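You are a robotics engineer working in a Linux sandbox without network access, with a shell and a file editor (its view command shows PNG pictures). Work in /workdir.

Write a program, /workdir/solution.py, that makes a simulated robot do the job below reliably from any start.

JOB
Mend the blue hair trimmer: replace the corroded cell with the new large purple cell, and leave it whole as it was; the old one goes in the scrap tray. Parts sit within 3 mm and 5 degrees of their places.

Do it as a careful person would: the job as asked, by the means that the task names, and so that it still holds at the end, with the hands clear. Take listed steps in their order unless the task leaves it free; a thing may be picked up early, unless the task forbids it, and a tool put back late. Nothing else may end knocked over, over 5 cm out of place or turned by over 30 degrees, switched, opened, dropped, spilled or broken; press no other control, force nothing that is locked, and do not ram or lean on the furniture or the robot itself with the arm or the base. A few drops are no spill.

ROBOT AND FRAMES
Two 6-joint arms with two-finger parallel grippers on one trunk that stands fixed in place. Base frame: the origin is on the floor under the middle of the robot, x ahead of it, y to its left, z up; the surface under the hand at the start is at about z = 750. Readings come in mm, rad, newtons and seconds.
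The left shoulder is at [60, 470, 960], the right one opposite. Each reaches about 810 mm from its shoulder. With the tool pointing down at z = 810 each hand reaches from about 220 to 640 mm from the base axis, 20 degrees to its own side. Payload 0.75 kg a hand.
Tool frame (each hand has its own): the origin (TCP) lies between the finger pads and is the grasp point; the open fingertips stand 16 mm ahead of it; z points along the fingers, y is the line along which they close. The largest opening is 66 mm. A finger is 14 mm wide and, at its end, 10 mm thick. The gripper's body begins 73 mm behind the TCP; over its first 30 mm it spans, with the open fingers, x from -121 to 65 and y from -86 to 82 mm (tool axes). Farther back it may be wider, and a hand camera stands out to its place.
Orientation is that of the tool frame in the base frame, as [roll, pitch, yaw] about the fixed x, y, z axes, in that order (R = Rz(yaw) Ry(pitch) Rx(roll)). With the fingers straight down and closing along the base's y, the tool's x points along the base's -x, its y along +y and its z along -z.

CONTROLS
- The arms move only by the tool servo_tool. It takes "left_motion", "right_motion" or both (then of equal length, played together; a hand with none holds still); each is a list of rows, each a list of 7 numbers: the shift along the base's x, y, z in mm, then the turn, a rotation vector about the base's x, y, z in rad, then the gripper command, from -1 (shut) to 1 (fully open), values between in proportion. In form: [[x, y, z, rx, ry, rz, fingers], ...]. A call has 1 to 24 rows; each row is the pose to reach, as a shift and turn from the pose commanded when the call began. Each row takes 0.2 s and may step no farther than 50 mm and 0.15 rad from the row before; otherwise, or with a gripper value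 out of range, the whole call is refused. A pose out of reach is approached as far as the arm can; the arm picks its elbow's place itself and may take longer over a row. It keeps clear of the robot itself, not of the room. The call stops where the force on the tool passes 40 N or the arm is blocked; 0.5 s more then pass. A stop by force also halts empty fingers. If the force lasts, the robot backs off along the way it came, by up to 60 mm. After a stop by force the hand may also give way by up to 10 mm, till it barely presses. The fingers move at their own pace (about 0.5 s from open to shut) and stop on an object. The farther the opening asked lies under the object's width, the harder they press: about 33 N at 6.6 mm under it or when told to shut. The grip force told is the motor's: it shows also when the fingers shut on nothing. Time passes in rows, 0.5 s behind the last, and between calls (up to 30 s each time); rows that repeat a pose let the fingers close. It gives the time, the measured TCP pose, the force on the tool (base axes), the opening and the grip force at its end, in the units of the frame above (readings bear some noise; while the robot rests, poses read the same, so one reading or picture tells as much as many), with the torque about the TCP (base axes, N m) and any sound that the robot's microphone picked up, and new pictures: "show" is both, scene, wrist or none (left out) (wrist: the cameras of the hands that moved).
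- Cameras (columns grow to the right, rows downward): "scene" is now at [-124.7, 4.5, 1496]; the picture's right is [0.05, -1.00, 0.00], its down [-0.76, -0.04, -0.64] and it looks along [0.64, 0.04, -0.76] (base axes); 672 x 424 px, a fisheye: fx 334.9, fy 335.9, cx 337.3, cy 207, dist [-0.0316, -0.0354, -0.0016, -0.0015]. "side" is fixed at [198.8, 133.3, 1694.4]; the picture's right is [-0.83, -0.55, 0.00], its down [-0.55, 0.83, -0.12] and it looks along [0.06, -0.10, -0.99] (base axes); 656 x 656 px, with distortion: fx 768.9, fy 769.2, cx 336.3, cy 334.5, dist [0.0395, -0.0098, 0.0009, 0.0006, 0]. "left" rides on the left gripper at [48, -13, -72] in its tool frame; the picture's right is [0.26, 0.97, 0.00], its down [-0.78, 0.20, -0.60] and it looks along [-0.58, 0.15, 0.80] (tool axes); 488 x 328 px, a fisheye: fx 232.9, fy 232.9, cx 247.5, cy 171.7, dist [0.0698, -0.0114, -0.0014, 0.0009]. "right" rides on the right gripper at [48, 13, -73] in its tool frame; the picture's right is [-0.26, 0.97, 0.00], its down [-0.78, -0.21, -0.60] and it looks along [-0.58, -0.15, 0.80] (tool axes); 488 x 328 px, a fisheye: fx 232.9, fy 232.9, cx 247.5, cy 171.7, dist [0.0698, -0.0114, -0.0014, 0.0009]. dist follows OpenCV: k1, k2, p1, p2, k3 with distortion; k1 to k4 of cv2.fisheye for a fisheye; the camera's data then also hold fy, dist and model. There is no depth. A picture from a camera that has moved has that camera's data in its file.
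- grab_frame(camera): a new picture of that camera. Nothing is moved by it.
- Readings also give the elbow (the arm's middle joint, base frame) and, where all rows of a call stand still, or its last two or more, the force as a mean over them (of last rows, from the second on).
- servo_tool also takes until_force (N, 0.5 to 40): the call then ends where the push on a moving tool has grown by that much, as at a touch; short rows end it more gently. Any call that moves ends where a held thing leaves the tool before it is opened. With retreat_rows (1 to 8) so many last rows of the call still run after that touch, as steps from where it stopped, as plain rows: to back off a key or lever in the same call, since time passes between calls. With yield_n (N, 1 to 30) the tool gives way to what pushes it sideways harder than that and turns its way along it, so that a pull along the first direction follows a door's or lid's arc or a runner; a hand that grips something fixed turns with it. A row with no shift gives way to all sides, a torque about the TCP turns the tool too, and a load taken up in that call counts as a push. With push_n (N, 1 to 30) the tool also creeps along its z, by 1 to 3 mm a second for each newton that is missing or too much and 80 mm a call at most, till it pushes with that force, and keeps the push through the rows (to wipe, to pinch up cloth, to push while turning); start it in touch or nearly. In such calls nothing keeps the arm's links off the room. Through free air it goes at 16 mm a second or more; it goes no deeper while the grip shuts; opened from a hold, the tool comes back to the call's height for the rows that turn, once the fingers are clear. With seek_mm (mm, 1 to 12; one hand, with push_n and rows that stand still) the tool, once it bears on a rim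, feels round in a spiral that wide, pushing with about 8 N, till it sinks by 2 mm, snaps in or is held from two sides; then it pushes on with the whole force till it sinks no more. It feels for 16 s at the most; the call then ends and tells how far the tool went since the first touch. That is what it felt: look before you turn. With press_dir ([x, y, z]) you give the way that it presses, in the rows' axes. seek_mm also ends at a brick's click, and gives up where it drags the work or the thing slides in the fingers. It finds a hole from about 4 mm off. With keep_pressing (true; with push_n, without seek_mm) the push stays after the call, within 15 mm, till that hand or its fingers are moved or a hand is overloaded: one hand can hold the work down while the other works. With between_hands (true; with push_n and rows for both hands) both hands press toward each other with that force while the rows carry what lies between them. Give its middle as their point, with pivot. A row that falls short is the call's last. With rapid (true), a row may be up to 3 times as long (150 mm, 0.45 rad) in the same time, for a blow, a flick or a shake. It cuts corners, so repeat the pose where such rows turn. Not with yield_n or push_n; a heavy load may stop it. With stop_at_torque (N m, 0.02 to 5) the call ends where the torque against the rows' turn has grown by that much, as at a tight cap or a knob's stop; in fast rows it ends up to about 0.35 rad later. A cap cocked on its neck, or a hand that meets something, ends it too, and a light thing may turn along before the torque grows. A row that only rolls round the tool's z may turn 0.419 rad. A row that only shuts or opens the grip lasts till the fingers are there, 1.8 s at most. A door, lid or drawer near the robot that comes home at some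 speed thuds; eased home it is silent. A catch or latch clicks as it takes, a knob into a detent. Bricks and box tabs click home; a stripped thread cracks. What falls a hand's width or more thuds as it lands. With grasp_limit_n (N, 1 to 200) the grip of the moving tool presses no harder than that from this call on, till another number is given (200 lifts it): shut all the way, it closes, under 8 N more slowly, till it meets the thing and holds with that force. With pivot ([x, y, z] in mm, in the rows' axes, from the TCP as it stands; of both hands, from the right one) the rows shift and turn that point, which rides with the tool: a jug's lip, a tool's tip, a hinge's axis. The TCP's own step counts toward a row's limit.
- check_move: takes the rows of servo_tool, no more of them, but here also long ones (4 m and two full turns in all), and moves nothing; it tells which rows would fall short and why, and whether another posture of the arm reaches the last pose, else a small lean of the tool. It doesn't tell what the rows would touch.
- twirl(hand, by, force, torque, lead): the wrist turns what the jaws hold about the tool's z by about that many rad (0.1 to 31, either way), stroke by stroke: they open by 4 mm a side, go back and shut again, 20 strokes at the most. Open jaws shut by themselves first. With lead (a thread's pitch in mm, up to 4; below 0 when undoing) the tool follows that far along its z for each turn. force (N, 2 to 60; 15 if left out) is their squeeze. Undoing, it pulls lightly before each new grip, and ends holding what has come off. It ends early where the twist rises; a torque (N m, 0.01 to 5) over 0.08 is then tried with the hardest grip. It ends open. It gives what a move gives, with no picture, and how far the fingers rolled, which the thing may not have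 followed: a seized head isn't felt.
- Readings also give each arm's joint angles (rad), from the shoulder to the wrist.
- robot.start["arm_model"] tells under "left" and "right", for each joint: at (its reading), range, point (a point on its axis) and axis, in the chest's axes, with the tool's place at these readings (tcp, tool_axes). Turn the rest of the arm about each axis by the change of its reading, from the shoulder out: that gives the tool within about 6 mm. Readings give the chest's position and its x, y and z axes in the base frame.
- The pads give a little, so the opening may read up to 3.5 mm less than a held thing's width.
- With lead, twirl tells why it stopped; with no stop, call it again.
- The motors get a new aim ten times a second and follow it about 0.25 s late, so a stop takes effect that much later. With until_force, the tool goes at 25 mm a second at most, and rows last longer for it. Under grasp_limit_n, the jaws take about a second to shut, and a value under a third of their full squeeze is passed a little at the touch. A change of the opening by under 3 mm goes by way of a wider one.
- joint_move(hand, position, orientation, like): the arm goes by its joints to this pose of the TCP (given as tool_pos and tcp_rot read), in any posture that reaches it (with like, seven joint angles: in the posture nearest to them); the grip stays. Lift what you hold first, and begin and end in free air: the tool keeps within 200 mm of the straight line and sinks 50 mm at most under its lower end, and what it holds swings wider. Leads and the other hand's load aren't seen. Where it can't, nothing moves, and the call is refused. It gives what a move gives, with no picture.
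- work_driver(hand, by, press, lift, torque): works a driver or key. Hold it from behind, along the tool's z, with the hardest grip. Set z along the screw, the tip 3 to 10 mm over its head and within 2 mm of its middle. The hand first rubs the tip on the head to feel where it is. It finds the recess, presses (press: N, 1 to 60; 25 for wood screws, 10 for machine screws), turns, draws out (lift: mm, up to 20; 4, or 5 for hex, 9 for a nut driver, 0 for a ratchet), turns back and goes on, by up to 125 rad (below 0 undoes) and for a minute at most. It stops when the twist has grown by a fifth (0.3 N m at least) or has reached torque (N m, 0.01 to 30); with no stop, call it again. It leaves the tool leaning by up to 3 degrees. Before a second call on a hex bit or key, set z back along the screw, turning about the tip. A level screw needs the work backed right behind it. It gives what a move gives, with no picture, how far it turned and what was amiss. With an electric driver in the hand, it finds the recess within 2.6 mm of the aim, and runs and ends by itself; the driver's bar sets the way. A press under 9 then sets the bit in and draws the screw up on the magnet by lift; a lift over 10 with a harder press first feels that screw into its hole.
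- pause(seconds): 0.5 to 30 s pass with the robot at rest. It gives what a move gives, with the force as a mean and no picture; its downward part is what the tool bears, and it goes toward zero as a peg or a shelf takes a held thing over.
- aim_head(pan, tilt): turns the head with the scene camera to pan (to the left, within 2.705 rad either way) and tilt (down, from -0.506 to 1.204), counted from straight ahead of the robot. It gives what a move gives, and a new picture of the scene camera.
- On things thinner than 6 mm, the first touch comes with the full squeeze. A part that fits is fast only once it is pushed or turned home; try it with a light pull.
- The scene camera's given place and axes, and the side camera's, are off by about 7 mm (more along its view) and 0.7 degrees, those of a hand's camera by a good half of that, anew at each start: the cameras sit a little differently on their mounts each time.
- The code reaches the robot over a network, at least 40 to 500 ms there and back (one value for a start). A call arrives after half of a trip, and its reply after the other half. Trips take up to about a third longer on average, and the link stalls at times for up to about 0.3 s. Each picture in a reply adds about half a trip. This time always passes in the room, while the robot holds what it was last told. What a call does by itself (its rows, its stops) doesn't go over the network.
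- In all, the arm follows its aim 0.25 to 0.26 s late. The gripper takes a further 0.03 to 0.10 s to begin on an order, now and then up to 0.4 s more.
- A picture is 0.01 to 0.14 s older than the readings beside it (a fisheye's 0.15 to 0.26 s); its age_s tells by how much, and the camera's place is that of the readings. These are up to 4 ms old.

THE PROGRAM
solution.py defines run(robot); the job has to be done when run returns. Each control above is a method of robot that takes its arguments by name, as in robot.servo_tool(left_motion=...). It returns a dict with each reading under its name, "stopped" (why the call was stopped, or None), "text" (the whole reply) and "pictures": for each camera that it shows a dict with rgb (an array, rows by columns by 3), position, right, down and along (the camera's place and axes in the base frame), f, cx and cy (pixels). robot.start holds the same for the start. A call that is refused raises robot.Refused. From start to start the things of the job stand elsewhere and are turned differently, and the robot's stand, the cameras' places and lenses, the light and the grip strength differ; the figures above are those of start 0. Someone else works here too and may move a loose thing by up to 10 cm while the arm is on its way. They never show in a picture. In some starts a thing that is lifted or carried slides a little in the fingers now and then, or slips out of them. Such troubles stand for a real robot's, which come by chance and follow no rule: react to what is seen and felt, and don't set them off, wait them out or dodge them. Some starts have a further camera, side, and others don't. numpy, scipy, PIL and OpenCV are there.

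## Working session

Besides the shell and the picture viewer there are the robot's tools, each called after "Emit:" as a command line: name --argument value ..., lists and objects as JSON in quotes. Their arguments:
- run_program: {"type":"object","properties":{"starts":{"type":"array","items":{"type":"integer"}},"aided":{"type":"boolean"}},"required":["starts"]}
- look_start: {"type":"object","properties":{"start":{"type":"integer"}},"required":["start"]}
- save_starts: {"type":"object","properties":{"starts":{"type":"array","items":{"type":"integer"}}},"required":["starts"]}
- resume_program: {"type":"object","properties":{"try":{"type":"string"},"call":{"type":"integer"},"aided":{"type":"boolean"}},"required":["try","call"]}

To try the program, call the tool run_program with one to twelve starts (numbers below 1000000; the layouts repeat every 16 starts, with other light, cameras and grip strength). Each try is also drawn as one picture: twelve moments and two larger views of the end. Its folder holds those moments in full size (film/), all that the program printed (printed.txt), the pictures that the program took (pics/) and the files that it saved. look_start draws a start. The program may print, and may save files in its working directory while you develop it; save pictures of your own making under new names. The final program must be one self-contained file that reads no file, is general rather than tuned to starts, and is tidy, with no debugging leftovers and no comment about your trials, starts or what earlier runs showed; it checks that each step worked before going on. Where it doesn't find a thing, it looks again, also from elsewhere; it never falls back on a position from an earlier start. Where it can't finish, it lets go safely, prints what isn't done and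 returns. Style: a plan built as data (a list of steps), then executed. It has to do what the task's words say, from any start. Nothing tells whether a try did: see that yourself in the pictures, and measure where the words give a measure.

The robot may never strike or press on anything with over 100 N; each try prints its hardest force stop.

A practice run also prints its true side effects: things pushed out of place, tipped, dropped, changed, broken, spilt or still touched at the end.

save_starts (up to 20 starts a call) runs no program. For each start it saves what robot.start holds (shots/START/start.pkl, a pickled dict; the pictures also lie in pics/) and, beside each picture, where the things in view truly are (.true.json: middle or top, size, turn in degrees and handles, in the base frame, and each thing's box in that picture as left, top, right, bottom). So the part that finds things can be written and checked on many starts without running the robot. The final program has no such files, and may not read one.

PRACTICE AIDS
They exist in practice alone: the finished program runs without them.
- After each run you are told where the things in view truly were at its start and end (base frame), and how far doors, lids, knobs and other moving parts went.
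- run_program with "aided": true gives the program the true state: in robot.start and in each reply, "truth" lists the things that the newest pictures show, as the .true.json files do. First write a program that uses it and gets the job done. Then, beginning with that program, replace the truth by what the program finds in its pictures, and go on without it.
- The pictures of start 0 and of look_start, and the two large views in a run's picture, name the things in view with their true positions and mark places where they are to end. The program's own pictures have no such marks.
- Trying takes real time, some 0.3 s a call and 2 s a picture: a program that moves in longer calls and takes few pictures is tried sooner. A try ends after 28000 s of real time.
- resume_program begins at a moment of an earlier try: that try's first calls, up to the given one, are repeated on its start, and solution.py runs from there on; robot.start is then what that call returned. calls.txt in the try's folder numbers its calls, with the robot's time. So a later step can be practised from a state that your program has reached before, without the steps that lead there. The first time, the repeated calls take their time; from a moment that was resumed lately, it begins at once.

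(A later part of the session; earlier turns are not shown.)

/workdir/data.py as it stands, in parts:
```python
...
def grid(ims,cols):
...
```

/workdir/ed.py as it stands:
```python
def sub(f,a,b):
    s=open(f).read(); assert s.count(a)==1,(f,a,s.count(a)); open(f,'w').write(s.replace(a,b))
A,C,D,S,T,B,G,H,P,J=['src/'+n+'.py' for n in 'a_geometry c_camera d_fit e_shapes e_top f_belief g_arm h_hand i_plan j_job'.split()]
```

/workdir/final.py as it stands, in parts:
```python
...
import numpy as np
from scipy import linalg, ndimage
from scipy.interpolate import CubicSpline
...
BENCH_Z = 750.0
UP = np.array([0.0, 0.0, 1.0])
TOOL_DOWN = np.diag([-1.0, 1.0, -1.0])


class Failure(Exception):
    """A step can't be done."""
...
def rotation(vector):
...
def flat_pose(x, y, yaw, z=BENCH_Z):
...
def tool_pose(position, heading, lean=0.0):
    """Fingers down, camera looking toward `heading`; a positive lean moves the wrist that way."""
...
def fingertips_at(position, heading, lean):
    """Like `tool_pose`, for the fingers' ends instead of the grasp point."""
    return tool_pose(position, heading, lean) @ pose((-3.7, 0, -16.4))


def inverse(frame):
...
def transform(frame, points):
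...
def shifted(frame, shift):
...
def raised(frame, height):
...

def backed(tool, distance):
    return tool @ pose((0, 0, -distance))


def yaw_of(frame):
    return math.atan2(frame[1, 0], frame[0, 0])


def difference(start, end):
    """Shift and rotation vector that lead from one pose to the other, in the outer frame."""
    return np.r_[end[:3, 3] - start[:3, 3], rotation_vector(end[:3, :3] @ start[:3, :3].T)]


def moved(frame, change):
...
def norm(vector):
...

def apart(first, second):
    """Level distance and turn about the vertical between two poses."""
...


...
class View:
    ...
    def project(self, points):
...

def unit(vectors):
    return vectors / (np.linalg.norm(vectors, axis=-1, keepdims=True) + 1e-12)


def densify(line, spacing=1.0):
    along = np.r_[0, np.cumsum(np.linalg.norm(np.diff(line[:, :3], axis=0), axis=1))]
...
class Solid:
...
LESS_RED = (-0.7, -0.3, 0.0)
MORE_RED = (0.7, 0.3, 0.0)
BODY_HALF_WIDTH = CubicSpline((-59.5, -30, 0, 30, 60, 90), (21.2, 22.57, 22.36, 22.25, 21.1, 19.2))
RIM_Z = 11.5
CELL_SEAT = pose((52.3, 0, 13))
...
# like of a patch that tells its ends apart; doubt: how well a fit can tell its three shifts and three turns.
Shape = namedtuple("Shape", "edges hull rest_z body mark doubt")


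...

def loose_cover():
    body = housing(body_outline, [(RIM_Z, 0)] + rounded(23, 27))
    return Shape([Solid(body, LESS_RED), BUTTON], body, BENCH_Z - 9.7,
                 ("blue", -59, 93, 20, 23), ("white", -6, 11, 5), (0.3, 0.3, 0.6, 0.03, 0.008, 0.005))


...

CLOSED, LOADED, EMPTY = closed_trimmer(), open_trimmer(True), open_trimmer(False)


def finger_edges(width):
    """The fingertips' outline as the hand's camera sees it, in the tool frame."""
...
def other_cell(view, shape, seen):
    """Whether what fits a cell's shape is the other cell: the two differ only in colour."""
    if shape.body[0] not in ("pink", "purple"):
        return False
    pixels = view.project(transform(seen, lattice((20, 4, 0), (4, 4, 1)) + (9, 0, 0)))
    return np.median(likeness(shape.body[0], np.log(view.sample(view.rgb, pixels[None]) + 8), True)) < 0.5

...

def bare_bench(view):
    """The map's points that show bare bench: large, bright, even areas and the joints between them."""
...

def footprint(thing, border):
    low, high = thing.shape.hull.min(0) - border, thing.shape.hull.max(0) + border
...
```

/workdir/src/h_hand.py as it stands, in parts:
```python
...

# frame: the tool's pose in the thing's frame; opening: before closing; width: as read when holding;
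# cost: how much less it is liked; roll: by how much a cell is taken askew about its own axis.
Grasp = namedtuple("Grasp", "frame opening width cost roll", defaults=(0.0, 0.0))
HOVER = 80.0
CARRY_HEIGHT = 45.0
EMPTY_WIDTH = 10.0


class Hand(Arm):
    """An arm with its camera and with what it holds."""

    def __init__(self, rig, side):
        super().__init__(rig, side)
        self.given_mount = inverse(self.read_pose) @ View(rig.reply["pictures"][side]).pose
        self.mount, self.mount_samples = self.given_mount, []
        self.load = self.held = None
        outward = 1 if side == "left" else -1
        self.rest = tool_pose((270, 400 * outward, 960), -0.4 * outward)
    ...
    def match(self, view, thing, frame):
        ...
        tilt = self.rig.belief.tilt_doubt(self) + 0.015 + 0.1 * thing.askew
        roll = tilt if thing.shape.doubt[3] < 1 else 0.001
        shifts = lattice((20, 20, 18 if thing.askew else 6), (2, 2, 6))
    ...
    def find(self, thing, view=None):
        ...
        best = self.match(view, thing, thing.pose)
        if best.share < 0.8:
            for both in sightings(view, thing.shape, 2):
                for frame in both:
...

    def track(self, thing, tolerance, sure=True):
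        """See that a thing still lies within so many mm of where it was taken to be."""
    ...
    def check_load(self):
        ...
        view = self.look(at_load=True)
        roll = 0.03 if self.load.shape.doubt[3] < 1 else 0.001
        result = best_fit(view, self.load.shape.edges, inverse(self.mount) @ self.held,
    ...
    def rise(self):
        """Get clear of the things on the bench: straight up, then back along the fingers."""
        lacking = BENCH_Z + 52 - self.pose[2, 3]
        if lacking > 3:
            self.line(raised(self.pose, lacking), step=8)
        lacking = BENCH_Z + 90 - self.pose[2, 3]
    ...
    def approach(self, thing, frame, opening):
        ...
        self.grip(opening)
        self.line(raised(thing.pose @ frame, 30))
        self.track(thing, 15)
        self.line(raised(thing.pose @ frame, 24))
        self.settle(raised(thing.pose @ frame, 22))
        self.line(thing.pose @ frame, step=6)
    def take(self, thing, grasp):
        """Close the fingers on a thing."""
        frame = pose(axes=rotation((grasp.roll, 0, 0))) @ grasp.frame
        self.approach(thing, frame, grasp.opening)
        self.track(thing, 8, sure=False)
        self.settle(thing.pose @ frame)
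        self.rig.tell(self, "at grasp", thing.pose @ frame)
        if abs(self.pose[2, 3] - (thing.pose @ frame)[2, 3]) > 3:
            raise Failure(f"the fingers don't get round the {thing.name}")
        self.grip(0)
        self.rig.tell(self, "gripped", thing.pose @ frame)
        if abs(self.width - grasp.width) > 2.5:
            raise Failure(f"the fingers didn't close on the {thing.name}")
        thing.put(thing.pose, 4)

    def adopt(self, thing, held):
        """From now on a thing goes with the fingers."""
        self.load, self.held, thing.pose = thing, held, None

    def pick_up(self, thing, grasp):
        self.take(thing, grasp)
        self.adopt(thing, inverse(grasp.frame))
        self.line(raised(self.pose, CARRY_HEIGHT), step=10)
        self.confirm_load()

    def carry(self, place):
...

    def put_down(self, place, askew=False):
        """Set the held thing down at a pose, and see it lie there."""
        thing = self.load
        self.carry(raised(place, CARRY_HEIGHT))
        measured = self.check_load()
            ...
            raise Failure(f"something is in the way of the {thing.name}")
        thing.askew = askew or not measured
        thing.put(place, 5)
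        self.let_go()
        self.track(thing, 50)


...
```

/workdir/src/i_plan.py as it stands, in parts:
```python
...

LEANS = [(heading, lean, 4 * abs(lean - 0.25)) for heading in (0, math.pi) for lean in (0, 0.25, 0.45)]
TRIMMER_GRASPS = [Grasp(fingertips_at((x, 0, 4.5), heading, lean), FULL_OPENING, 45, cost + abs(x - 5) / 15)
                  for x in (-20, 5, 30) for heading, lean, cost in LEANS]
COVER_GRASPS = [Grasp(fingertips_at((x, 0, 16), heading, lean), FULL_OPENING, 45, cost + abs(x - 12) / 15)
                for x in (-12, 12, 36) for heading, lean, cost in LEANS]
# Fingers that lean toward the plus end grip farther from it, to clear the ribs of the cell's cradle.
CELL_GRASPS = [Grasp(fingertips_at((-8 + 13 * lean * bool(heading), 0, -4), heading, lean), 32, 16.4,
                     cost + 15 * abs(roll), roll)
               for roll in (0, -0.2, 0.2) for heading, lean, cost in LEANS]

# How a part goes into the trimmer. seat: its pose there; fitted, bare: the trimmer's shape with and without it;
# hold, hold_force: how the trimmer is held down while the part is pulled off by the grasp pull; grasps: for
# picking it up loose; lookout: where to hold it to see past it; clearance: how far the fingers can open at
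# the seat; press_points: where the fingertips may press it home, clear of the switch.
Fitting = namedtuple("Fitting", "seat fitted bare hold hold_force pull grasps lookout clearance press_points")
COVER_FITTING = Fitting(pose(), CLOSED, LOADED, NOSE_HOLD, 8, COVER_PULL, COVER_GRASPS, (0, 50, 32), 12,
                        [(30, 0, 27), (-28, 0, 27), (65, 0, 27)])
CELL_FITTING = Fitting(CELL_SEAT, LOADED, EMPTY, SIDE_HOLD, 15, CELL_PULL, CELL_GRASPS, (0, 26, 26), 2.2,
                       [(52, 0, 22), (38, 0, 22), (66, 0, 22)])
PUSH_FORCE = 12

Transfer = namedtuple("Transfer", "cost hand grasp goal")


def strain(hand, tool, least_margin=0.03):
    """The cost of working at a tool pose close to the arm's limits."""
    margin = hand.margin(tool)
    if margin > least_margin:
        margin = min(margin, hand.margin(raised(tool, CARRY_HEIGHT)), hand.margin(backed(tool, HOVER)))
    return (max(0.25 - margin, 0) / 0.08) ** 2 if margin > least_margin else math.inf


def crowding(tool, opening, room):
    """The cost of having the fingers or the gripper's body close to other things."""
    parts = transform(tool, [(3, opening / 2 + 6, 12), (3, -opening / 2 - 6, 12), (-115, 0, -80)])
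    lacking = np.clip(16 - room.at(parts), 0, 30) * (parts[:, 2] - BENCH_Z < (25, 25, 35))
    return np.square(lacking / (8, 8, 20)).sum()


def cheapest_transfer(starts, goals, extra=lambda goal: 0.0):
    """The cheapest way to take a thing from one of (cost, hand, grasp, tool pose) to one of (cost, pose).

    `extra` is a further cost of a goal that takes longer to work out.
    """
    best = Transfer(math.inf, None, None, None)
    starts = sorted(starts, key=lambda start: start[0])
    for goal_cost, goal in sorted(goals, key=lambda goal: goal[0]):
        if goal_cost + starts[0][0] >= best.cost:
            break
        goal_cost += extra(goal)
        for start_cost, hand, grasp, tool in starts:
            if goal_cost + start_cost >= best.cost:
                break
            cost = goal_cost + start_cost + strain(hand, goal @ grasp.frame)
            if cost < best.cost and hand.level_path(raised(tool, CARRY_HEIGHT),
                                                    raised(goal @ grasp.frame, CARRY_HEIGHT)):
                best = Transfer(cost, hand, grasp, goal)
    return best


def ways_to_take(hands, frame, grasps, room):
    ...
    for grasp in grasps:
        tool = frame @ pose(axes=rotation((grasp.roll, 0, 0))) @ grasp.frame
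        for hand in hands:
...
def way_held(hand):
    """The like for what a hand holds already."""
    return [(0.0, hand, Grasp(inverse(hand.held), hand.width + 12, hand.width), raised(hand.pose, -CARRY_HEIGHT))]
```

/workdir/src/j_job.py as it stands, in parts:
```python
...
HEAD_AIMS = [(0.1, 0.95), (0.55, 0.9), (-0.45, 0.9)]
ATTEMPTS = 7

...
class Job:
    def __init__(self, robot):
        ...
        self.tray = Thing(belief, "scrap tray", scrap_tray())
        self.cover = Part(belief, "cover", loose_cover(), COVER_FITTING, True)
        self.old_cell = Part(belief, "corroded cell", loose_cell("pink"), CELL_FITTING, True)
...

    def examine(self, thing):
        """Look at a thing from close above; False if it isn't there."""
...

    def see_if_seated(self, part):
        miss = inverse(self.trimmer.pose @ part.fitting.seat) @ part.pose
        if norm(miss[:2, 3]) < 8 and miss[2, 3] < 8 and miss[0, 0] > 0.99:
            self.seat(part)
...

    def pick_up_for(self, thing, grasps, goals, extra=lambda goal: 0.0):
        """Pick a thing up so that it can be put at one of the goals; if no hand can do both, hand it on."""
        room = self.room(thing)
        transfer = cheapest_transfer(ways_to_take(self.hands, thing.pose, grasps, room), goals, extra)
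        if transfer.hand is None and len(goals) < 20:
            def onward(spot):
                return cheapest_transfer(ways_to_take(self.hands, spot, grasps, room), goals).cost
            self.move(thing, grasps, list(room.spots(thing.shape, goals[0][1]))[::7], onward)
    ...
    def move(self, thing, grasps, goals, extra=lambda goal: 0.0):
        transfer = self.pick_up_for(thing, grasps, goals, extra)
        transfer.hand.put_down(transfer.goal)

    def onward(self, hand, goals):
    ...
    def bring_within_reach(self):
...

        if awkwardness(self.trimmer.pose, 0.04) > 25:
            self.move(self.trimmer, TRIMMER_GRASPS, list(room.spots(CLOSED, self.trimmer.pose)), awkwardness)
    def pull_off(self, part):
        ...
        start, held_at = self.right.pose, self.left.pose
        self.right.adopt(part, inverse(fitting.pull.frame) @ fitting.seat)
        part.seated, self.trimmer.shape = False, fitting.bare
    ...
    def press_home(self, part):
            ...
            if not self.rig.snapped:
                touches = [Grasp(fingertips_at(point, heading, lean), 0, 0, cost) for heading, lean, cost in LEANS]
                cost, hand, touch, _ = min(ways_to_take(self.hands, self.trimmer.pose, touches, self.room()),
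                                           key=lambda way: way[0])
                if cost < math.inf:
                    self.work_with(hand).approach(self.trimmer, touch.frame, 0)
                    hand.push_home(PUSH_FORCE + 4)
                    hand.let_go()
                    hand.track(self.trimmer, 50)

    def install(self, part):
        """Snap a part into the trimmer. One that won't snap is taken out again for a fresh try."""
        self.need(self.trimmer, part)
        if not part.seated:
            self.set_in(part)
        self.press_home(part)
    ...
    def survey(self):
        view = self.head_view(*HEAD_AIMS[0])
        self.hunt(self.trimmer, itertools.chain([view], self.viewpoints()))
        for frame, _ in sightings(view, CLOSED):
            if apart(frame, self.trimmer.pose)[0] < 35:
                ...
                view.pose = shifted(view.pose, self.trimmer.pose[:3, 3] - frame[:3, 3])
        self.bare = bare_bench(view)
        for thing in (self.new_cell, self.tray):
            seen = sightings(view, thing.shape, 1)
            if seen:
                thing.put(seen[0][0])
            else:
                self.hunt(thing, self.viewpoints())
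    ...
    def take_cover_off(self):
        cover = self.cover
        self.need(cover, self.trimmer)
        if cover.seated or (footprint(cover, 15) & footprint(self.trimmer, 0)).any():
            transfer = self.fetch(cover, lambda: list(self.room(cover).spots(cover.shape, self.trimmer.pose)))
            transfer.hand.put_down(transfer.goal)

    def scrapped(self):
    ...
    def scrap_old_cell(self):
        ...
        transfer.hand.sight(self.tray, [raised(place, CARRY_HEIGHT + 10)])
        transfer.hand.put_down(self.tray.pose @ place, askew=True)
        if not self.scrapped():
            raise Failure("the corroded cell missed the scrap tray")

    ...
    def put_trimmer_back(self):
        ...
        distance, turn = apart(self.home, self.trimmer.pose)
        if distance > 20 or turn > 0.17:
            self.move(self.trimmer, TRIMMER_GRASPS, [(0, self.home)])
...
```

```bash
cd /workdir && cat > /tmp/e2.py <<'E'
from ed import *
# geometry
sub(A,"from scipy import linalg, ndimage","from scipy import linalg, ndimage, optimize")
sub(A,'''def backed(tool, distance):
    return tool @ pose((0, 0, -distance))
''','''def backed(tool, distance):
    return tool @ pose((0, 0, -distance))


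def drawn_up(tool, distance):
    """A tool pose moved upward, square to the line along which the fingers close."""
    return shifted(tool, distance * unit(UP - tool[2, 1] * tool[:3, 1]))


def turned(frame, turn, point):
    """A pose turned by a rotation vector about a point."""
    return pose(point, rotation(turn)) @ pose(np.negative(point)) @ frame
''')
sub(A,'''def apart(first''','''def unit(vectors):
    return vectors / (np.linalg.norm(vectors, axis=-1, keepdims=True) + 1e-12)


def apart(first''')
sub(D,'''def unit(vectors):
    return vectors / (np.linalg.norm(vectors, axis=-1, keepdims=True) + 1e-12)


''','')
# shapes
sub(S,"MORE_RED = (0.7, 0.3, 0.0)\n","MORE_RED = (0.7, 0.3, 0.0)\nBLUER = (-0.9, 0.0, 0.55)\n")
sub(S,"[Solid(body, LESS_RED), BUTTON], body, BENCH_Z - 9.7","[Solid(body, BLUER), BUTTON], body, BENCH_Z - 9.7")
sub(S,'''Shape = namedtuple("Shape", "edges hull rest_z body mark doubt")
''','''class Shape(namedtuple("Shape", "edges hull rest_z body mark doubt")):
    @property
    def colour(self):
        return self.body[0]

    @property
    def round(self):
        return self.colour in ("pink", "purple")

    @property
    def middle(self):
        return (self.hull.min(0) + self.hull.max(0)) / 2
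''')
sub(S,'''def loose_cover():
    body = housing(body_outline, [(RIM_Z, 0)] + rounded(23, 27))
    return Shape([Solid(body, BLUER), BUTTON], body, BENCH_Z - 9.7,''','''def loose_cover():
    body = housing(body_outline, [(RIM_Z, 0)] + rounded(23, 27))
    return Shape([Solid(body, BLUER), BUTTON], body, BENCH_Z - 9.7,''')
sub(S,"CLOSED, LOADED, EMPTY = closed_trimmer(), open_trimmer(True), open_trimmer(False)","CLOSED, LOADED, EMPTY, COVER = closed_trimmer(), open_trimmer(True), open_trimmer(False), loose_cover()")
sub(J,'Part(belief, "cover", loose_cover(),','Part(belief, "cover", COVER,')
# top
sub(T,'''    if shape.body[0] not in ("pink", "purple"):
        return False''','''    if not shape.round:
        return False''')
sub(T,"likeness(shape.body[0], np.log","likeness(shape.colour, np.log")
sub(T,'''def bare_bench(view):''','''def fallen_pose(views, shape, guess):
    """The pose of the cover or the closed trimmer, whichever way up it lies, from several pictures of a hand.

    From starts all the way round, the cover's outline is moved onto the blue; the edges choose among the results.
    """
    hull, blues = COVER.hull[::2] - COVER.middle, []
    for view in views:
        ratio = np.log((view.rgb[..., 2] + 8) / (view.rgb[..., 0] + 8))
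        blue = np.clip((ratio - np.median(ratio[view.hidden > 0]) - 0.3) / 0.15, -1, 1)
        blues.append(cv2.morphologyEx(cv2.medianBlur(blue, 3), cv2.MORPH_CLOSE, np.ones((13, 13))) * (view.hidden == 0))
    scale = np.array([1, 1, 1, 0.01, 0.01, 0.01])

    def mismatch(change, start):
        total = 0.0
        for view, blue in zip(views, blues):
            pixels = view.project(transform(inverse(view.pose) @ moved(start, change * scale), hull))
            mask = cv2.fillConvexPoly(np.zeros_like(view.hidden), cv2.convexHull(np.int32(pixels + 0.5)), 1)
            total -= cv2.mean(blue, mask)[0] * cv2.countNonZero(mask)
        return total

    results = []
    for yaw, roll in itertools.product((0, math.pi), np.radians(range(0, 360, 45))):
        start = raised(guess, 10) @ pose(COVER.middle, rotation(UP * yaw) @ rotation((roll, 0, 0)))
        change = optimize.minimize(mismatch, np.zeros(6), (start,), "Nelder-Mead", options=dict(
            initial_simplex=12 * np.eye(7, 6), xatol=0.5, fatol=20, maxfev=400)).x
        frame = moved(start, change * scale) @ pose(-COVER.middle)
        fits = [best_fit(view, shape.edges, inverse(view.pose) @ frame, (5, 5, 5, 0.15, 0.06, 0.05),
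                         lattice((4, 4, 4), (2, 2, 2))) for view in views]
        results.append((sum(each.count * each.share for each in fits), views[-1].pose @ fits[-1].seen))
    return max(results, key=lambda result: result[0])[1]


def bare_bench(view):''')
s=open(T).read(); a=s.index("def footprint(")
s=s[:a]+'''def at_points(grid, points):
    """A map's values at points."""
    index = np.clip(np.round((points[..., :2] - MAP_CORNER) / MAP_STEP).astype(int), 0, np.array(grid.shape) - 1)
    return grid[index[..., 0], index[..., 1]]


def footprint(thing, border=0.0):
    """The map's points that a thing stands over, or that lie within so many mm of it."""
    corners = (transform(thing.pose, thing.shape.hull)[:, :2] - MAP_CORNER) / MAP_STEP
    mask = np.zeros(MAP_POINTS.shape[:2], np.uint8)
    cv2.fillConvexPoly(mask, cv2.convexHull(np.int32(np.round(corners[:, ::-1]))), 1)
    return ndimage.distance_transform_edt(mask == 0) * MAP_STEP <= border


class Room:
    """How much free bench there is round each point: what is bare, less the given things and taken places."""

    def __init__(self, bare, things, taken):
        for point in taken:
            bare = bare & (np.linalg.norm(MAP_POINTS - point, axis=2) > 60)
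        clear = np.ones_like(bare)
        for thing in things:
            clear &= ~footprint(thing)
        self.free, self.clear = (MAP_STEP * (ndimage.distance_transform_edt(mask) - ndimage.distance_transform_edt(~mask))
                                 for mask in (bare & clear, clear))

    def spots(self, shape, near):
        """(cost, pose) of the free places for a shape.

        Cheap ones are roomy, like the pose `near`, toward the middle of the bench, and reached over free bench.
        """
        low, high = shape.hull.min(0), shape.hull.max(0)
        spine = np.linspace(low[0] + high[1], high[0] - high[1], 7)
        ways = lattice((400, 600, 0), (20, 20, 1))[:, :2]
        places, lengths = near[:2, 3] + ways, np.linalg.norm(ways, axis=1)
        passed = transform(near, np.outer(spine, (1, 0, 0)))[:, :2] + np.linspace(0, ways, 12)[:, :, None]
        costs = (lengths * (1 / 120 + (at_points(self.free, passed).min(2) < high[1]).mean(0) / 40)
                 + (np.maximum(np.abs(places[:, 1]) - 180, 0) / 60) ** 2)
        for turn in np.radians(range(-180, 180, 10)):
            axes = rotation(UP * (yaw_of(near) + turn))
            gaps = at_points(self.free, places[:, None] + spine[:, None] * axes[:2, 0]).min(1) - high[1]
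            totals = costs + abs(turn) + (np.maximum(45 - gaps, 0) / 12) ** 2
            for place, cost in zip(places[gaps > 8], totals[gaps > 8]):
                yield cost, pose((*place, shape.rest_z), axes)
'''
open(T,'w').write(s)
# hand
sub(H,'''# frame: the tool's pose in the thing's frame; opening: before closing; width: as read when holding;
# cost: how much less it is liked; roll: by how much a cell is taken askew about its own axis.
Grasp = namedtuple("Grasp", "frame opening width cost roll", defaults=(0.0, 0.0))
''','')
sub(H,'''EMPTY_WIDTH = 10.0

''','''EMPTY_WIDTH = 10.0


# frame: the tool's pose in the thing's frame; opening: before closing; width: as read when holding;
# cost: how much less it is liked; roll: by how much the thing has to roll into the closing fingers.
class Grasp(namedtuple("Grasp", "frame opening width cost roll", defaults=(0.0, 0.0))):
    @property
    def aim(self):
        """The tool's pose in the thing's frame before the fingers close."""
        return turned(self.frame, (self.roll, 0, 0), transform(self.frame, FINGERTIPS - (0, 0, 4)))

''')
sub(A,"TOOL_DOWN = np.diag([-1.0, 1.0, -1.0])\n","TOOL_DOWN = np.diag([-1.0, 1.0, -1.0])\nFINGERTIPS = np.array([3.7, 0.0, 16.4])\n")
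sub(A,"@ pose((-3.7, 0, -16.4))","@ pose(-FINGERTIPS)")
sub(H,"roll = tilt if thing.shape.doubt[3] < 1 else 0.001","roll = 0.001 if thing.shape.round else tilt")
sub(H,"roll = 0.03 if self.load.shape.doubt[3] < 1 else 0.001","roll = 0.001 if self.load.shape.round else 0.03")
sub(H,"        if best.share < 0.8:\n","        if best.share < 0.8 and (thing.shape.round or not thing.askew):\n")
sub(H,'''    def track(self, thing''','''    def study(self, thing):
        """Work out from three sides how the cover or the closed trimmer has fallen."""
        start, views = self.pose, []
        for angle in (0.45, -0.45, 0):
            tool = turned(start, thing.pose[:3, 0] * angle, thing.pose[:3, 3])
            if not angle or self.margin(tool) > 0.02:
                self.line(tool)
                views.append(self.look())
        thing.put(fallen_pose(views, thing.shape, thing.pose))
        return self.find(thing, views[-1])

    def track(self, thing''')
sub(H,'''        """Get clear of the things on the bench: straight up, then back along the fingers."""
        lacking = BENCH_Z + 52 - self.pose[2, 3]
        if lacking > 3:
            self.line(raised(self.pose, lacking), step=8)''','''        """Get clear of the things on the bench: up, then back along the fingers."""
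        lacking = BENCH_Z + 52 - self.pose[2, 3]
        if lacking > 3:
            self.line(drawn_up(self.pose, lacking), step=8)''')
sub(H,'''        self.line(raised(thing.pose @ frame, 30))
        self.track(thing, 15)
        self.line(raised(thing.pose @ frame, 24))
        self.settle(raised(thing.pose @ frame, 22))''','''        self.line(drawn_up(thing.pose @ frame, 30))
        self.track(thing, 15)
        self.line(drawn_up(thing.pose @ frame, 24))
        self.settle(drawn_up(thing.pose @ frame, 22))''')
sub(H,'''        frame = pose(axes=rotation((grasp.roll, 0, 0))) @ grasp.frame
        self.approach(thing, frame, grasp.opening)
        self.track(thing, 8, sure=False)
        self.settle(thing.pose @ frame)
        self.rig.tell(self, "at grasp", thing.pose @ frame)
        if abs(self.pose[2, 3] - (thing.pose @ frame)[2, 3]) > 3:
            raise Failure(f"the fingers don't get round the {thing.name}")
        self.grip(0)
        self.rig.tell(self, "gripped", thing.pose @ frame)
        if abs(self.width - grasp.width) > 2.5:
            raise Failure(f"the fingers didn't close on the {thing.name}")
''','''        self.approach(thing, grasp.aim, grasp.opening)
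        self.track(thing, 8, sure=False)
        self.settle(thing.pose @ grasp.aim)
        self.rig.tell(self, "at grasp", thing.pose @ grasp.aim)
        if abs(self.pose[2, 3] - (thing.pose @ grasp.aim)[2, 3]) > 3 + 2 * thing.askew:
            raise Failure(f"the fingers don't get round the {thing.name}")
        self.grip(0)
        self.rig.tell(self, "gripped", thing.pose @ grasp.aim)
        if abs(self.width - grasp.width) > 2.5:
            thing.lost = True
            raise Failure(f"the fingers didn't close on the {thing.name}")
''')
sub(H,'''        self.line(raised(self.pose, CARRY_HEIGHT), step=10)
        self.confirm_load()
''','''        self.line(raised(self.pose, CARRY_HEIGHT), step=10)
        self.check_load()
''')
sub(H,'''        thing.askew = askew or not measured
        thing.put(place, 5)
        self.let_go()
        self.track(thing, 50)
''','''        thing.lost = not measured or not level(thing.shape, place)
        thing.askew = askew or thing.lost
        thing.put(place, 5)
        self.let_go()
        if not thing.lost:
            self.track(thing, 50)

    def drag(self, thing, touch, way):
        """Slide a thing along the bench under the shut fingertips."""
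        self.approach(thing, touch, 0)
        thing.lost = True
        self.press(DRAG_FORCE)
        self.send([shifted(self.command, way * share) for share in np.linspace(0, 1, int(norm(way) / 4) + 2)])
        self.rig.tell(self, "dragged", shifted(thing.pose @ touch, way))
        self.let_go()
        thing.put(shifted(thing.pose, way))
''')
sub(H,"EMPTY_WIDTH = 10.0\n","EMPTY_WIDTH = 10.0\nDRAG_FORCE = 9.0\n")
sub(S,'''def finger_edges(width):''','''def level(shape, frame):
    """Whether a shape at a pose is level and the right way up."""
    return abs(frame[2, 0]) < 0.1 and (shape.round or frame[2, 2] > 0.99)


def finger_edges(width):''')
E
PYTHONPATH=/workdir python /tmp/e2.py
```

```text
(no output)
```

```bash
cd /workdir && cat > /tmp/e3.py <<'E'
from ed import *
sub(H,'''# cost: how much less it is liked; roll: by how much the thing has to roll into the closing fingers.
class Grasp(namedtuple("Grasp", "frame opening width cost roll", defaults=(0.0, 0.0))):
''','''# cost: how much less it is liked; roll: by how much the thing has to roll into the closing fingers;
# lay: the thing's pose as it is let go, in the frame of its goal; route: tool poses there that turn it over.
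class Grasp(namedtuple("Grasp", "frame opening width cost roll lay route", defaults=(0.0, 0.0, pose(), ()))):
''')
sub(H,'''    def drag(self''','''    def turn_over(self, place, route):
        """Lead the held cover through tool poses that lay it the other way up."""
        thing, tools = self.load, [place @ tool for tool in route]
        self.carry(tools[0] @ self.held)
        self.follow(tools[1:])
        self.rig.tell(self, "turned over", tools[-1])
        thing.askew = thing.lost = True
        thing.put(place)
        self.let_go()

    def drag(self''')
s=open(P).read()
a=s.index("LEANS = ["); b=s.index("# How a part goes into")
s=s[:a]+'''LEANS = [(heading, lean, 4 * abs(lean - 0.25)) for heading in (0, math.pi) for lean in (0, 0.25, 0.45)]
ROLLS = (0, -0.2, 0.2)


def grasps_across(places, z, best):
    """Grasps across the width of the cover or the trimmer, at places along it."""
    return [Grasp(fingertips_at((x, 0, z), heading, lean), opening, 2 * BODY_HALF_WIDTH(x),
                  cost + abs(x - best) / 15 + 15 * abs(roll) + (FULL_OPENING - opening) / 5, roll)
            for x in places for heading, lean, cost in LEANS for roll in ROLLS for opening in (FULL_OPENING, 55)]


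def edge_grasps(side):
    """Grasps of the upper edge of a cover that stands on its side; it is let go tipped toward its hollow."""
    lay = turned(pose((0, 0, -1.8)), (0.75 * side, 0, 0), (0, -22 * side, RIM_Z))
    return [Grasp(turned(fingertips_at((x, 8 * side, 19.2), heading, lean), (-side * math.pi / 2, 0, 0),
                         (x, 8 * side, 19.2)), 38, 16, 12 + cost + 15 * abs(roll), roll, lay)
            for x in (-20, 24, 70) for heading, lean, cost in LEANS for roll in ROLLS]


def overturning_grasps(end, lean):
    """Grasps near one end of a cover that lies on its back.

    The hand swings it on past hanging straight down, sets its far end on the bench, and lowers it about that
    end, so that it turns between the fingers.
    """
    x, foot = (68, (-59, 0, RIM_Z)) if end > 0 else (-42, (92, 0, RIM_Z))
    heading = 0 if end * lean > 0 else math.pi
    frame = turned(fingertips_at((x, 0, 22.5), heading, lean), (math.pi, 0, 0), (x, 0, 22.5))
    axis, pads = np.array([0, -end, 0]), (x, 0, 17)

    def tool(pitch, slip=0.0):
        cover = turned(pose(), axis * pitch, foot)
        return turned(cover @ frame, axis * slip, transform(cover, pads))

    route = [raised(tool(1.15, slip), 30) for slip in np.linspace(math.pi - 1.15, 0, 21)]
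    route += [raised(tool(1.15), height) for height in (22, 14, 7)]
    route += [tool(1.15 * (1 - share), 2.15 * share) for share in np.linspace(0, 1, 25)]
    return [Grasp(frame, opening, 2 * BODY_HALF_WIDTH(x), 15 + 15 * abs(roll) + (FULL_OPENING - opening) / 5, roll,
                  route=route) for roll in ROLLS for opening in (FULL_OPENING, 55)]


TRIMMER_GRASPS = grasps_across((-20, 5, 30), 4.5, 5)
COVER_GRASPS = grasps_across((-44, -12, 12, 36, 66), 16, 12)
FALLEN_COVER_GRASPS = (COVER_GRASPS + edge_grasps(1) + edge_grasps(-1)
                       + [grasp for end in (1, -1) for lean in (0.65, -0.4) for grasp in overturning_grasps(end, lean)])
# Fingers that lean toward the plus end grip farther from it, to clear the ribs of the cell's cradle.
CELL_GRASPS = [Grasp(fingertips_at((-8 + 13 * lean * bool(heading), 0, -4), heading, lean), opening, 16.4,
                     cost + 15 * abs(roll) + (32 - opening) / 3, roll)
               for roll in ROLLS for heading, lean, cost in LEANS for opening in (32, 25)]

'''+s[b:]
a=s.index("def strain("); b=s.index("def cheapest_transfer")
s=s[:a]+'''def strain(hand, tool, least_margin=0.03):
    """The cost of working at a tool pose close to the arm's limits."""
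    margin = hand.margin(tool) if transform(tool, GRIPPER_BODY)[:, 2].min() > BENCH_Z + 10 else -1
    if margin > least_margin:
        margin = min(margin, hand.margin(raised(tool, CARRY_HEIGHT)), hand.margin(backed(tool, HOVER)))
    return (max(0.25 - margin, 0) / 0.08) ** 2 if margin > least_margin else math.inf


def finger_ends(tool, opening):
    return transform(tool, [(3, side * (opening / 2 + 6), 16) for side in (1, -1)])


def blocked(tool, opening, room):
    """Whether a finger would come down on another thing of the job."""
    ends = finger_ends(tool, opening)
    return ((at_points(room.clear, ends) < 7) & (ends[:, 2] < BENCH_Z + 14)).any()


def crowding(tool, opening, room):
    """The cost of having the fingers or the gripper's body close to the bench or to other things."""
    parts = np.vstack([finger_ends(tool, opening), transform(tool, GRIPPER_BODY)])
    heights = parts[:, 2] - BENCH_Z
    lacking = np.clip(16 - at_points(room.free, parts), 0, 30) * (heights < (22, 22, 35, 35, 35, 35))
    sunk = np.maximum(5 * abs(tool[2, 1]) - heights[:2], 0)
    return (np.square(lacking / (8, 8, 15, 15, 15, 15)).sum() + np.square(sunk).sum()
            + 30 * blocked(tool, opening, room))


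'''+s[b:]
s=s.replace('''            cost = goal_cost + start_cost + strain(hand, goal @ grasp.frame)
            if cost < best.cost and hand.level_path(raised(tool, CARRY_HEIGHT),
                                                    raised(goal @ grasp.frame, CARRY_HEIGHT)):
                best''','''            cost = goal_cost + start_cost
            arrival, *working = grasp.route[::8] or [raised(grasp.lay @ grasp.frame, CARRY_HEIGHT),
                                                     grasp.lay @ grasp.frame]
            for frame in working:
                cost += strain(hand, goal @ frame) / len(working) if cost < best.cost else 0
            if cost < best.cost and hand.level_path(raised(tool, CARRY_HEIGHT), goal @ arrival):
                best''')
s=s.replace("tool = frame @ pose(axes=rotation((grasp.roll, 0, 0))) @ grasp.frame","tool = frame @ grasp.aim")
s=s.replace("PUSH_FORCE = 12\n","PUSH_FORCE = 12\nGRIPPER_BODY = [(-118, 0, -80), (62, 0, -73), (0, 86, -73), (0, -86, -73)]\n")
open(P,'w').write(s)

s=open(J).read()
a=s.index("    def examine("); b=s.index("    def see_if_seated")
s=s[:a]+'''    def look_at(self, thing):
        """Hold a hand's camera close above a thing; gives the hand, or None if neither gets there."""
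        place = (*transform(thing.pose, thing.shape.middle)[:2], BENCH_Z + 105 + 20 * thing.askew)
        options = [(hand, tool_pose(place, yaw_of(thing.pose) + heading, lean), 0.15 * abs(math.sin(heading)))
                   for hand in self.hands for heading in np.radians([0, 90, 180, 270]) for lean in (0.3, 0.6)]
        hand, tool, _ = max(options, key=lambda option: min(option[0].margin(option[1]), 0.3)
                            - apart(option[0].pose, option[1])[0] / 5000 - option[2] * thing.askew)
        if hand.margin(tool) < 0:
            return None
        self.work_with(hand).hover(tool)
        return hand

    def examine(self, thing):
        """Look at a thing from close above; False if it isn't there."""
        hand = self.look_at(thing)
        if not hand or not thing.askew or thing.shape.colour != "blue":
            return bool(hand) and hand.find(thing)
        for frame in self.likely_places(hand.look(), thing)[:1]:
            thing.put(frame)
            return (self.look_at(thing) or hand).study(thing)
        return False

    def likely_places(self, view, thing):
        """Where a picture shows a thing's colours within reach, on the open bench rather than in the clutter."""
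        openness = cv2.blur(np.float32(self.bare), (81, 81))
        return [frame for frame, _ in sightings(view, thing.shape) if at_points(openness, frame[:3, 3]) > 0.25
                and any(norm(frame[:2, 3] - hand.kinematics.shoulder[:2]) < 700 for hand in self.hands)]

    def hunt(self, thing, views):
        """Follow up what the pictures show of a thing, until a hand's camera has it."""
        last = thing.pose
        for view in views:
            for frame in self.likely_places(view, thing):
                if thing.shape.colour != "grey" or apart(last, frame)[0] < 200:
                    thing.put(frame)
                    if self.examine(thing):
                        return
        thing.pose, thing.lost = last, True
        raise Failure(f"the {thing.name} is nowhere to be seen")

    def need(self, *things):
        """Find those of the things that have been lost, and see how they lie."""
        for thing in things:
            if thing.lost:
                thing.askew |= isinstance(thing, Part)
                if thing.pose is None or not self.examine(thing):
                    self.hunt(thing, self.viewpoints())
                if thing.askew and level(thing.shape, thing.pose) and thing.pose[2, 3] < thing.shape.rest_z + 6:
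                    thing.askew = False
                    thing.put(thing.pose, 5)
                elif isinstance(thing, Part):
                    self.see_if_seated(thing)

'''+s[b:]
open(J,'w').write(s)
sub(J,"and miss[2, 3] < 8 and miss[0, 0] > 0.99:","and miss[2, 3] < 8 and miss[0, 0] > 0.99 and level(part.shape, miss):")
sub(J,'''        room = self.room(thing)
        transfer = cheapest_transfer(ways_to_take(self.hands, thing.pose, grasps, room), goals, extra)
''','''        room = self.room(thing)
        if not thing.askew and all(blocked(thing.pose @ grasp.aim, grasp.opening, room) for grasp in grasps):
            self.drag_clear(thing, room)
        transfer = cheapest_transfer(ways_to_take(self.hands, thing.pose, grasps, room), goals, extra)
''')
sub(J,'''    def pick_up_for(self''','''    def fingertips_on(self, thing, point):
        """The best hand, and its pose in a thing's frame, for pressing on a point with the shut fingertips."""
        touches = [Grasp(fingertips_at(point, heading, lean), 0, 0, cost) for heading, lean, cost in LEANS]
        cost, hand, touch, _ = min(ways_to_take(self.hands, thing.pose, touches, self.room(thing)),
                                   key=lambda way: way[0])
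        if cost == math.inf:
            raise Failure(f"no hand gets at the {thing.name}")
        return self.work_with(hand), touch.frame

    def drag_clear(self, thing, room):
        """Make room for the fingers round a thing. A cell is drawn lengthwise, so that it doesn't roll."""
        outline = transform(thing.pose, thing.shape.hull)
        ways = [length * rotation(UP * yaw) @ thing.pose[:3, 0] for length in (20, 35, 50, 70, 90)
                for yaw in np.radians(range(0, 360, 180 if thing.shape.round else 30))]
        way = max(ways, key=lambda way: min(at_points(room.free, outline + way).min(), 25) - norm(way) / 10)
        point = (0, 0, 9) if thing.shape.round else (24, 0, 27)
        hand, touch = self.fingertips_on(thing, point)
        hand.drag(thing, touch, way)
        self.need(thing)

    def pick_up_for(self''')
sub(J,'''        transfer = self.pick_up_for(thing, grasps, goals, extra)
        transfer.hand.put_down(transfer.goal)
''','''        _, hand, grasp, goal = self.pick_up_for(thing, grasps, goals, extra)
        if grasp.route:
            hand.turn_over(goal, grasp.route)
        else:
            hand.put_down(goal @ grasp.lay)
        self.need(thing)

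    def lay_aside(self, part):
        """See that a part, unless it sits in the trimmer, lies level and the right way up, clear of the trimmer."""
        self.need(part)
        for _ in range(ATTEMPTS):
            if part.seated or not (part.askew or (footprint(part, 25) & footprint(self.trimmer)).any()):
                return
            near = flat_pose(*part.pose[:2, 3], yaw_of(part.pose))
            self.move(part, FALLEN_COVER_GRASPS if part is self.cover else CELL_GRASPS,
                      list(self.room(part).spots(part.shape, near))[::3])
        raise Failure(f"the {part.name} won't lie flat")
''')
sub(J,'''        if awkwardness(self.trimmer.pose, 0.04) > 25:''','''        if self.trimmer.askew or awkwardness(self.trimmer.pose, 0.04) > 25:''')
sub(J,'''                touches = [Grasp(fingertips_at(point, heading, lean), 0, 0, cost) for heading, lean, cost in LEANS]
                cost, hand, touch, _ = min(ways_to_take(self.hands, self.trimmer.pose, touches, self.room()),
                                           key=lambda way: way[0])
                if cost < math.inf:
                    self.work_with(hand).approach(self.trimmer, touch.frame, 0)
                    hand.push_home(PUSH_FORCE + 4)
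                    hand.let_go()
                    hand.track(self.trimmer, 50)
''','''                hand, touch = self.fingertips_on(self.trimmer, point)
                hand.approach(self.trimmer, touch, 0)
                hand.push_home(PUSH_FORCE + 4)
                hand.let_go()
                hand.track(self.trimmer, 50)
''')
sub(J,'''        self.need(self.trimmer, part)
        if not part.seated:
''','''        self.lay_aside(part)
        self.need(self.trimmer)
        if not part.seated:
''')
sub(J,'''        self.hunt(self.trimmer, itertools.chain([view], self.viewpoints()))
''','''        self.bare = bare_bench(view)
        self.hunt(self.trimmer, itertools.chain([view], self.viewpoints()))
''')
sub(J,'''            seen = sightings(view, thing.shape, 1)
            if seen:
                thing.put(seen[0][0])
''','''            seen = self.likely_places(view, thing)
            if seen:
                thing.put(seen[0])
''')
sub(J,'''        self.need(cover, self.trimmer)
        if cover.seated or (footprint(cover, 15) & footprint(self.trimmer, 0)).any():
            transfer = self.fetch(cover, lambda: list(self.room(cover).spots(cover.shape, self.trimmer.pose)))
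            transfer.hand.put_down(transfer.goal)
''','''        self.lay_aside(cover)
        if cover.seated:
            self.need(self.trimmer)
            self.pull_off(cover)
            self.set_aside(self.right)
            self.lay_aside(cover)
''')
sub(J,"        if distance > 20 or turn > 0.17:","        if distance > 20 or turn > 0.17 or self.trimmer.askew:")
sub(J,"ATTEMPTS = 7","ATTEMPTS = 9")
E
PYTHONPATH=/workdir python /tmp/e3.py && grep -n "set_aside" -A4 src/j_job.py | head -30; cat t21.py | head -50
```

```text
189:    def set_aside(self, hand):
190-        """Put what a hand holds on a free part of the bench."""
191-        hand.put_down(self.onward(hand, self.room().spots(hand.load.shape, hand.pose @ hand.held)).goal)
192-
193-    def bring_within_reach(self):
--
313:            self.set_aside(self.right)
314-            self.lay_aside(cover)
315-
316-    def scrapped(self):
317-        if self.old_cell.pose is None:
--
363:                self.set_aside(hand)
364-        self.park()
365-
366-    def attempt(self, step):
367-        """Do a step, recovering from trouble and trying again; False if it can't be done."""
from dev import *
import json
class Fake:
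    Refused=KeyError; log=[]
    def __init__(s,i): s.start=pickle.load(open(f'shots/{i}/start.pkl','rb'))
for i in range(16):
    t0=time.time(); job=Job(Fake(i)); v=View(job.rig.reply['pictures']['scene'])
    for t in (job.trimmer,job.new_cell,job.tray): t.put(sightings(v,t.shape)[0][0])
    job.bare=bare_bench(v)
    for t in (job.trimmer,job.new_cell,job.tray): job.bare|=footprint(t,15)
    home=job.trimmer.pose; out=[]
    def f(p): return '(%.0f,%.0f,%.0f)'%(*p[:2,3],np.degrees(yaw_of(p)))
    def tell(hand,tag,tr): out.append('%s %s>%s c%.0f%s'%(hand.side[0],'',f(tr.goal),tr.cost,' roll' if tr.grasp.roll else ''))
    job.rig.tell=tell
    for h in job.hands:
        h.park=lambda:None
        def pick(thing,grasp,h=h): h.load=thing
        def put(goal,h=h): h.load.put(goal); h.load=None
        h.pick_up=pick; h.put_down=put
    def mg(T): return ' '.join('/'.join('%.0f'%(100*h.margin(q)) for q in (T@g.frame,raised(T@g.frame,45),backed(T@g.frame,80))) for h,g in [(job.left,NOSE_HOLD),(job.right,COVER_PULL),(job.left,SIDE_HOLD),(job.right,CELL_PULL)])
    out.append(mg(home)+'\n     ')
    try:
        t1=time.time(); job.bring_within_reach(); out.append('|%.1fs|'%(time.time()-t1)); T=job.trimmer.pose
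        room=job.room(); tr=cheapest_transfer([(0,job.right,COVER_PULL,T@COVER_PULL.frame)],room.spots(job.cover.shape,T)); tell(job.right,'',tr); job.cover.put(tr.goal)
        out.append('| cell'); job.pick_up_for(job.new_cell,CELL_GRASPS,[(0,T@CELL_SEAT)]); job.new_cell.pose=None
        out.append('| cover'); job.pick_up_for(job.cover,COVER_GRASPS,[(0,T)]); job.cover.pose=None
    except Failure as e: out.append('FAIL '+str(e))
    print(i,f(home),*out,'%.0fs'%(time.time()-t0))
```

```bash
cd /workdir && cat > /tmp/e4.py <<'E'
from ed import *
sub(H,"        self.load = self.held = None\n","        self.load = self.grasp = self.held = None\n")
sub(H,'''    def adopt(self, thing, held):
        """From now on a thing goes with the fingers."""
        self.load, self.held, thing.pose = thing, held, None
''','''    def adopt(self, thing, grasp):
        """From now on a thing goes with the fingers."""
        self.load, self.grasp, self.held, thing.pose = thing, grasp, inverse(grasp.frame), None
''')
sub(H,"self.adopt(thing, inverse(grasp.frame))","self.adopt(thing, grasp)")
sub(J,"self.right.adopt(part, inverse(fitting.pull.frame) @ fitting.seat)","self.right.adopt(part, fitting.pull._replace(frame=inverse(fitting.seat) @ fitting.pull.frame))")
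sub(H,'''    def put_down(self, place, askew=False):
        """Set the held thing down at a pose, and see it lie there."""
        thing = self.load
''','''    def put_down(self, goal, askew=False):
        """Set the held thing down at a pose, and see it lie there."""
        if self.grasp.route:
            return self.turn_over(goal)
        thing, place = self.load, goal @ self.grasp.lay
''')
sub(H,'''    def turn_over(self, place, route):
        """Lead the held cover through tool poses that lay it the other way up."""
        thing, tools = self.load, [place @ tool for tool in route]
''','''    def turn_over(self, goal):
        """Lead the held cover along the route that lays it the other way up."""
        thing, tools = self.load, [goal @ tool for tool in self.grasp.route]
''')
sub(H,'''        thing.put(place)
        self.let_go()

    def drag''','''        thing.put(goal)
        self.let_go()

    def drag''')
sub(J,'''        _, hand, grasp, goal = self.pick_up_for(thing, grasps, goals, extra)
        if grasp.route:
            hand.turn_over(goal, grasp.route)
        else:
            hand.put_down(goal @ grasp.lay)
''','''        transfer = self.pick_up_for(thing, grasps, goals, extra)
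        transfer.hand.put_down(transfer.goal)
''')
sub(P,"Grasp(inverse(hand.held), hand.width + 12, hand.width), raised","hand.grasp._replace(frame=inverse(hand.held)), raised")
sub(J,'''askew=True)
        if not self.scrapped():''','''askew=True)
        self.need(self.old_cell)
        if not self.scrapped():''')
s=open('t21.py').read()
s=s.replace("out.append(mg(home)+'\\n     ')","pass")
open('t21.py','w').write(s)
E
PYTHONPATH=/workdir python /tmp/e4.py && python t21.py
```

```text
0 (429,157,-60) l >(449,-3,-80) c8 |0.6s| r >(389,-203,-80) c4 | cell l >(458,-54,-80) c3 | cover r >(449,-3,-80) c0 3s
1 (462,74,-90) l >(422,-6,-110) c8 |0.5s| r >(322,14,-80) c7 | cell l >(405,-55,-110) c6 | cover r >(422,-6,-110) c0 3s
2 (461,40,-10) l >(421,20,-90) c6 |3.4s| r >(361,20,-90) c8 | cell l >(421,-32,-90) c4 roll | cover r >(421,20,-90) c12 roll 6s
3 (363,34,-55) r >(323,-6,-95) c8 |0.4s| r >(403,-66,-75) c6 | cell l >(318,-58,-95) c8 | cover r >(323,-6,-95) c0 3s
4 (347,39,-105) |0.1s| r >(407,-101,-95) c7 | cell r >(333,-12,-105) c9 roll | cover r >(347,39,-105) c1 2s
5 (383,17,-120) l >(303,-3,-90) c11 |0.6s| r >(483,-23,-90) c8 | cell l >(304,-55,-90) c0 | cover r >(303,-3,-90) c1 3s
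6 (368,90,-65) l >(308,110,-95) c4 |0.6s| r >(428,-170,-95) c8 | cell l >(303,58,-95) c0 | cover r >(308,110,-95) c0 3s
7 (355,81,-125) l >(335,61,-95) c2 |0.4s| r >(455,21,-95) c6 | cell l >(330,9,-95) c1 | cover l >(335,61,-95) c1 3s
8 (421,-24,-130) r >(401,16,-110) c9 |0.4s| r >(561,-144,-100) c9 | cell l >(383,-34,-110) c0 | cover r >(401,16,-110) c1 3s
9 (384,-50,-170) r >(404,-30,-100) c1 |0.7s| r >(504,-50,-100) c3 | cell r >(395,-81,-100) c3 | cover r >(404,-30,-100) c0 3s
10 (391,-44,-130) r >(351,-4,-100) c6 |0.5s| r >(451,-164,-90) c7 | cell r >(342,-56,-100) c3 roll | cover r >(351,-4,-100) c0 3s
11 (490,90,-135) l >(370,90,-95) c15 |0.9s| r >(430,-230,-75) c12 | cell l >(365,37,-95) c1 | cover r >(370,90,-95) c1 3s
12 (393,112,-120) l >(333,72,-100) c4 |0.6s| r >(493,-128,-100) c9 | cell l >(324,21,-100) c3 | cover r >(333,72,-100) c0 3s
13 (384,-21,-85) |0.1s| r >(504,-61,-95) c3 | cell l >(388,-73,-85) c1 | cover r >(384,-21,-85) c0 2s
14 (414,4,-105) |0.1s| r >(494,-36,-105) c7 | cell r >(401,-47,-105) c5 | cover r >(414,4,-105) c3 2s
15 (409,98,-40) l >(369,98,-140) c6 |1.0s| r >(449,-202,90) c11 | cell l >(329,65,-140) c0 | cover r >(369,98,-140) c1 5s
```

```bash
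cd /workdir && cat > /tmp/e5.py <<'E'
from ed import *
sub(T,"mean(0) / 40)","mean(0) / 90)")
sub(T,'''            gaps = at_points(self.free, places[:, None] + spine[:, None] * axes[:2, 0]).min(1) - high[1]
            totals = costs + abs(turn) + (np.maximum(45 - gaps, 0) / 12) ** 2
            for place, cost in zip(places[gaps > 8], totals[gaps > 8]):
''','''            free, clear = (at_points(grid, places[:, None] + spine[:, None] * axes[:2, 0]).min(1) - high[1]
                           for grid in (self.free, self.clear))
            totals = costs + abs(turn) + (np.maximum(45 - free, 0) / 12) ** 2
            usable = (free > 8) & (clear > 34)
            for place, cost in zip(places[usable], totals[usable]):
''')
sub(J,"footprint(part, 25)","footprint(part, 23)")
E
PYTHONPATH=/workdir python /tmp/e5.py && python t21.py
```

```text
0 (429,157,-60) l >(449,-3,-80) c8 |0.7s| r >(389,-203,-80) c3 | cell l >(458,-54,-80) c3 | cover r >(449,-3,-80) c0 3s
1 (462,74,-90) l >(462,-26,-70) c17 |1.2s| r >(342,-6,-50) c3 | cell l >(320,125,-90) c8 r >(480,-75,-70) c3 | cover r >(462,-26,-70) c1 11s
2 (461,40,-10) l >(381,60,-90) c5 |3.5s| r >(481,20,-110) c5 | cell l >(381,8,-90) c1 | cover r >(381,60,-90) c1 6s
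3 (363,34,-55) r >(403,-86,-75) c10 |0.6s| r >(303,14,-85) c3 | cell r >(416,-137,-75) c9 roll | cover r >(403,-86,-75) c0 3s
4 (347,39,-105) |0.1s| r >(407,-101,-95) c6 | cell r >(333,-12,-105) c9 roll | cover r >(347,39,-105) c1 2s
5 (383,17,-120) l >(303,-3,-90) c11 |0.6s| r >(303,-243,-80) c9 | cell l >(304,-55,-90) c0 | cover r >(303,-3,-90) c0 3s
6 (368,90,-65) l >(308,110,-95) c4 |0.5s| r >(428,-170,-95) c5 | cell l >(303,58,-95) c0 | cover r >(308,110,-95) c0 3s
7 (355,81,-125) l >(335,61,-95) c2 |0.5s| r >(455,21,-95) c5 | cell l >(330,9,-95) c1 | cover l >(335,61,-95) c1 3s
8 (421,-24,-130) r >(381,-4,-110) c11 |0.6s| r >(561,-144,-100) c6 | cell l >(363,-54,-110) c1 | cover r >(381,-4,-110) c1 3s
9 (384,-50,-170) r >(404,-30,-100) c1 |0.6s| r >(504,-50,-100) c2 | cell r >(395,-81,-100) c3 | cover r >(404,-30,-100) c0 3s
10 (391,-44,-130) r >(351,-4,-100) c6 |0.6s| r >(451,-164,-90) c5 | cell r >(342,-56,-100) c3 roll | cover r >(351,-4,-100) c0 3s
11 (490,90,-135) l >(410,90,-135) c17 |1.0s| r >(510,-230,175) c9 | cell l >(373,53,-135) c0 | cover r >(410,90,-135) c1 4s
12 (393,112,-120) l >(333,72,-100) c4 |0.5s| r >(493,-148,-90) c6 | cell l >(324,21,-100) c3 | cover r >(333,72,-100) c0 3s
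13 (384,-21,-85) |0.1s| r >(504,-61,-95) c2 | cell l >(388,-73,-85) c1 | cover r >(384,-21,-85) c0 3s
14 (414,4,-105) |0.1s| r >(554,-256,-95) c12 | cell r >(401,-47,-105) c4 | cover r >(414,4,-105) c2 3s
15 (409,98,-40) l >(349,118,-130) c8 |1.1s| r >(449,-182,90) c8 | cell l >(316,78,-130) c0 | cover r >(349,118,-130) c2 5s
```

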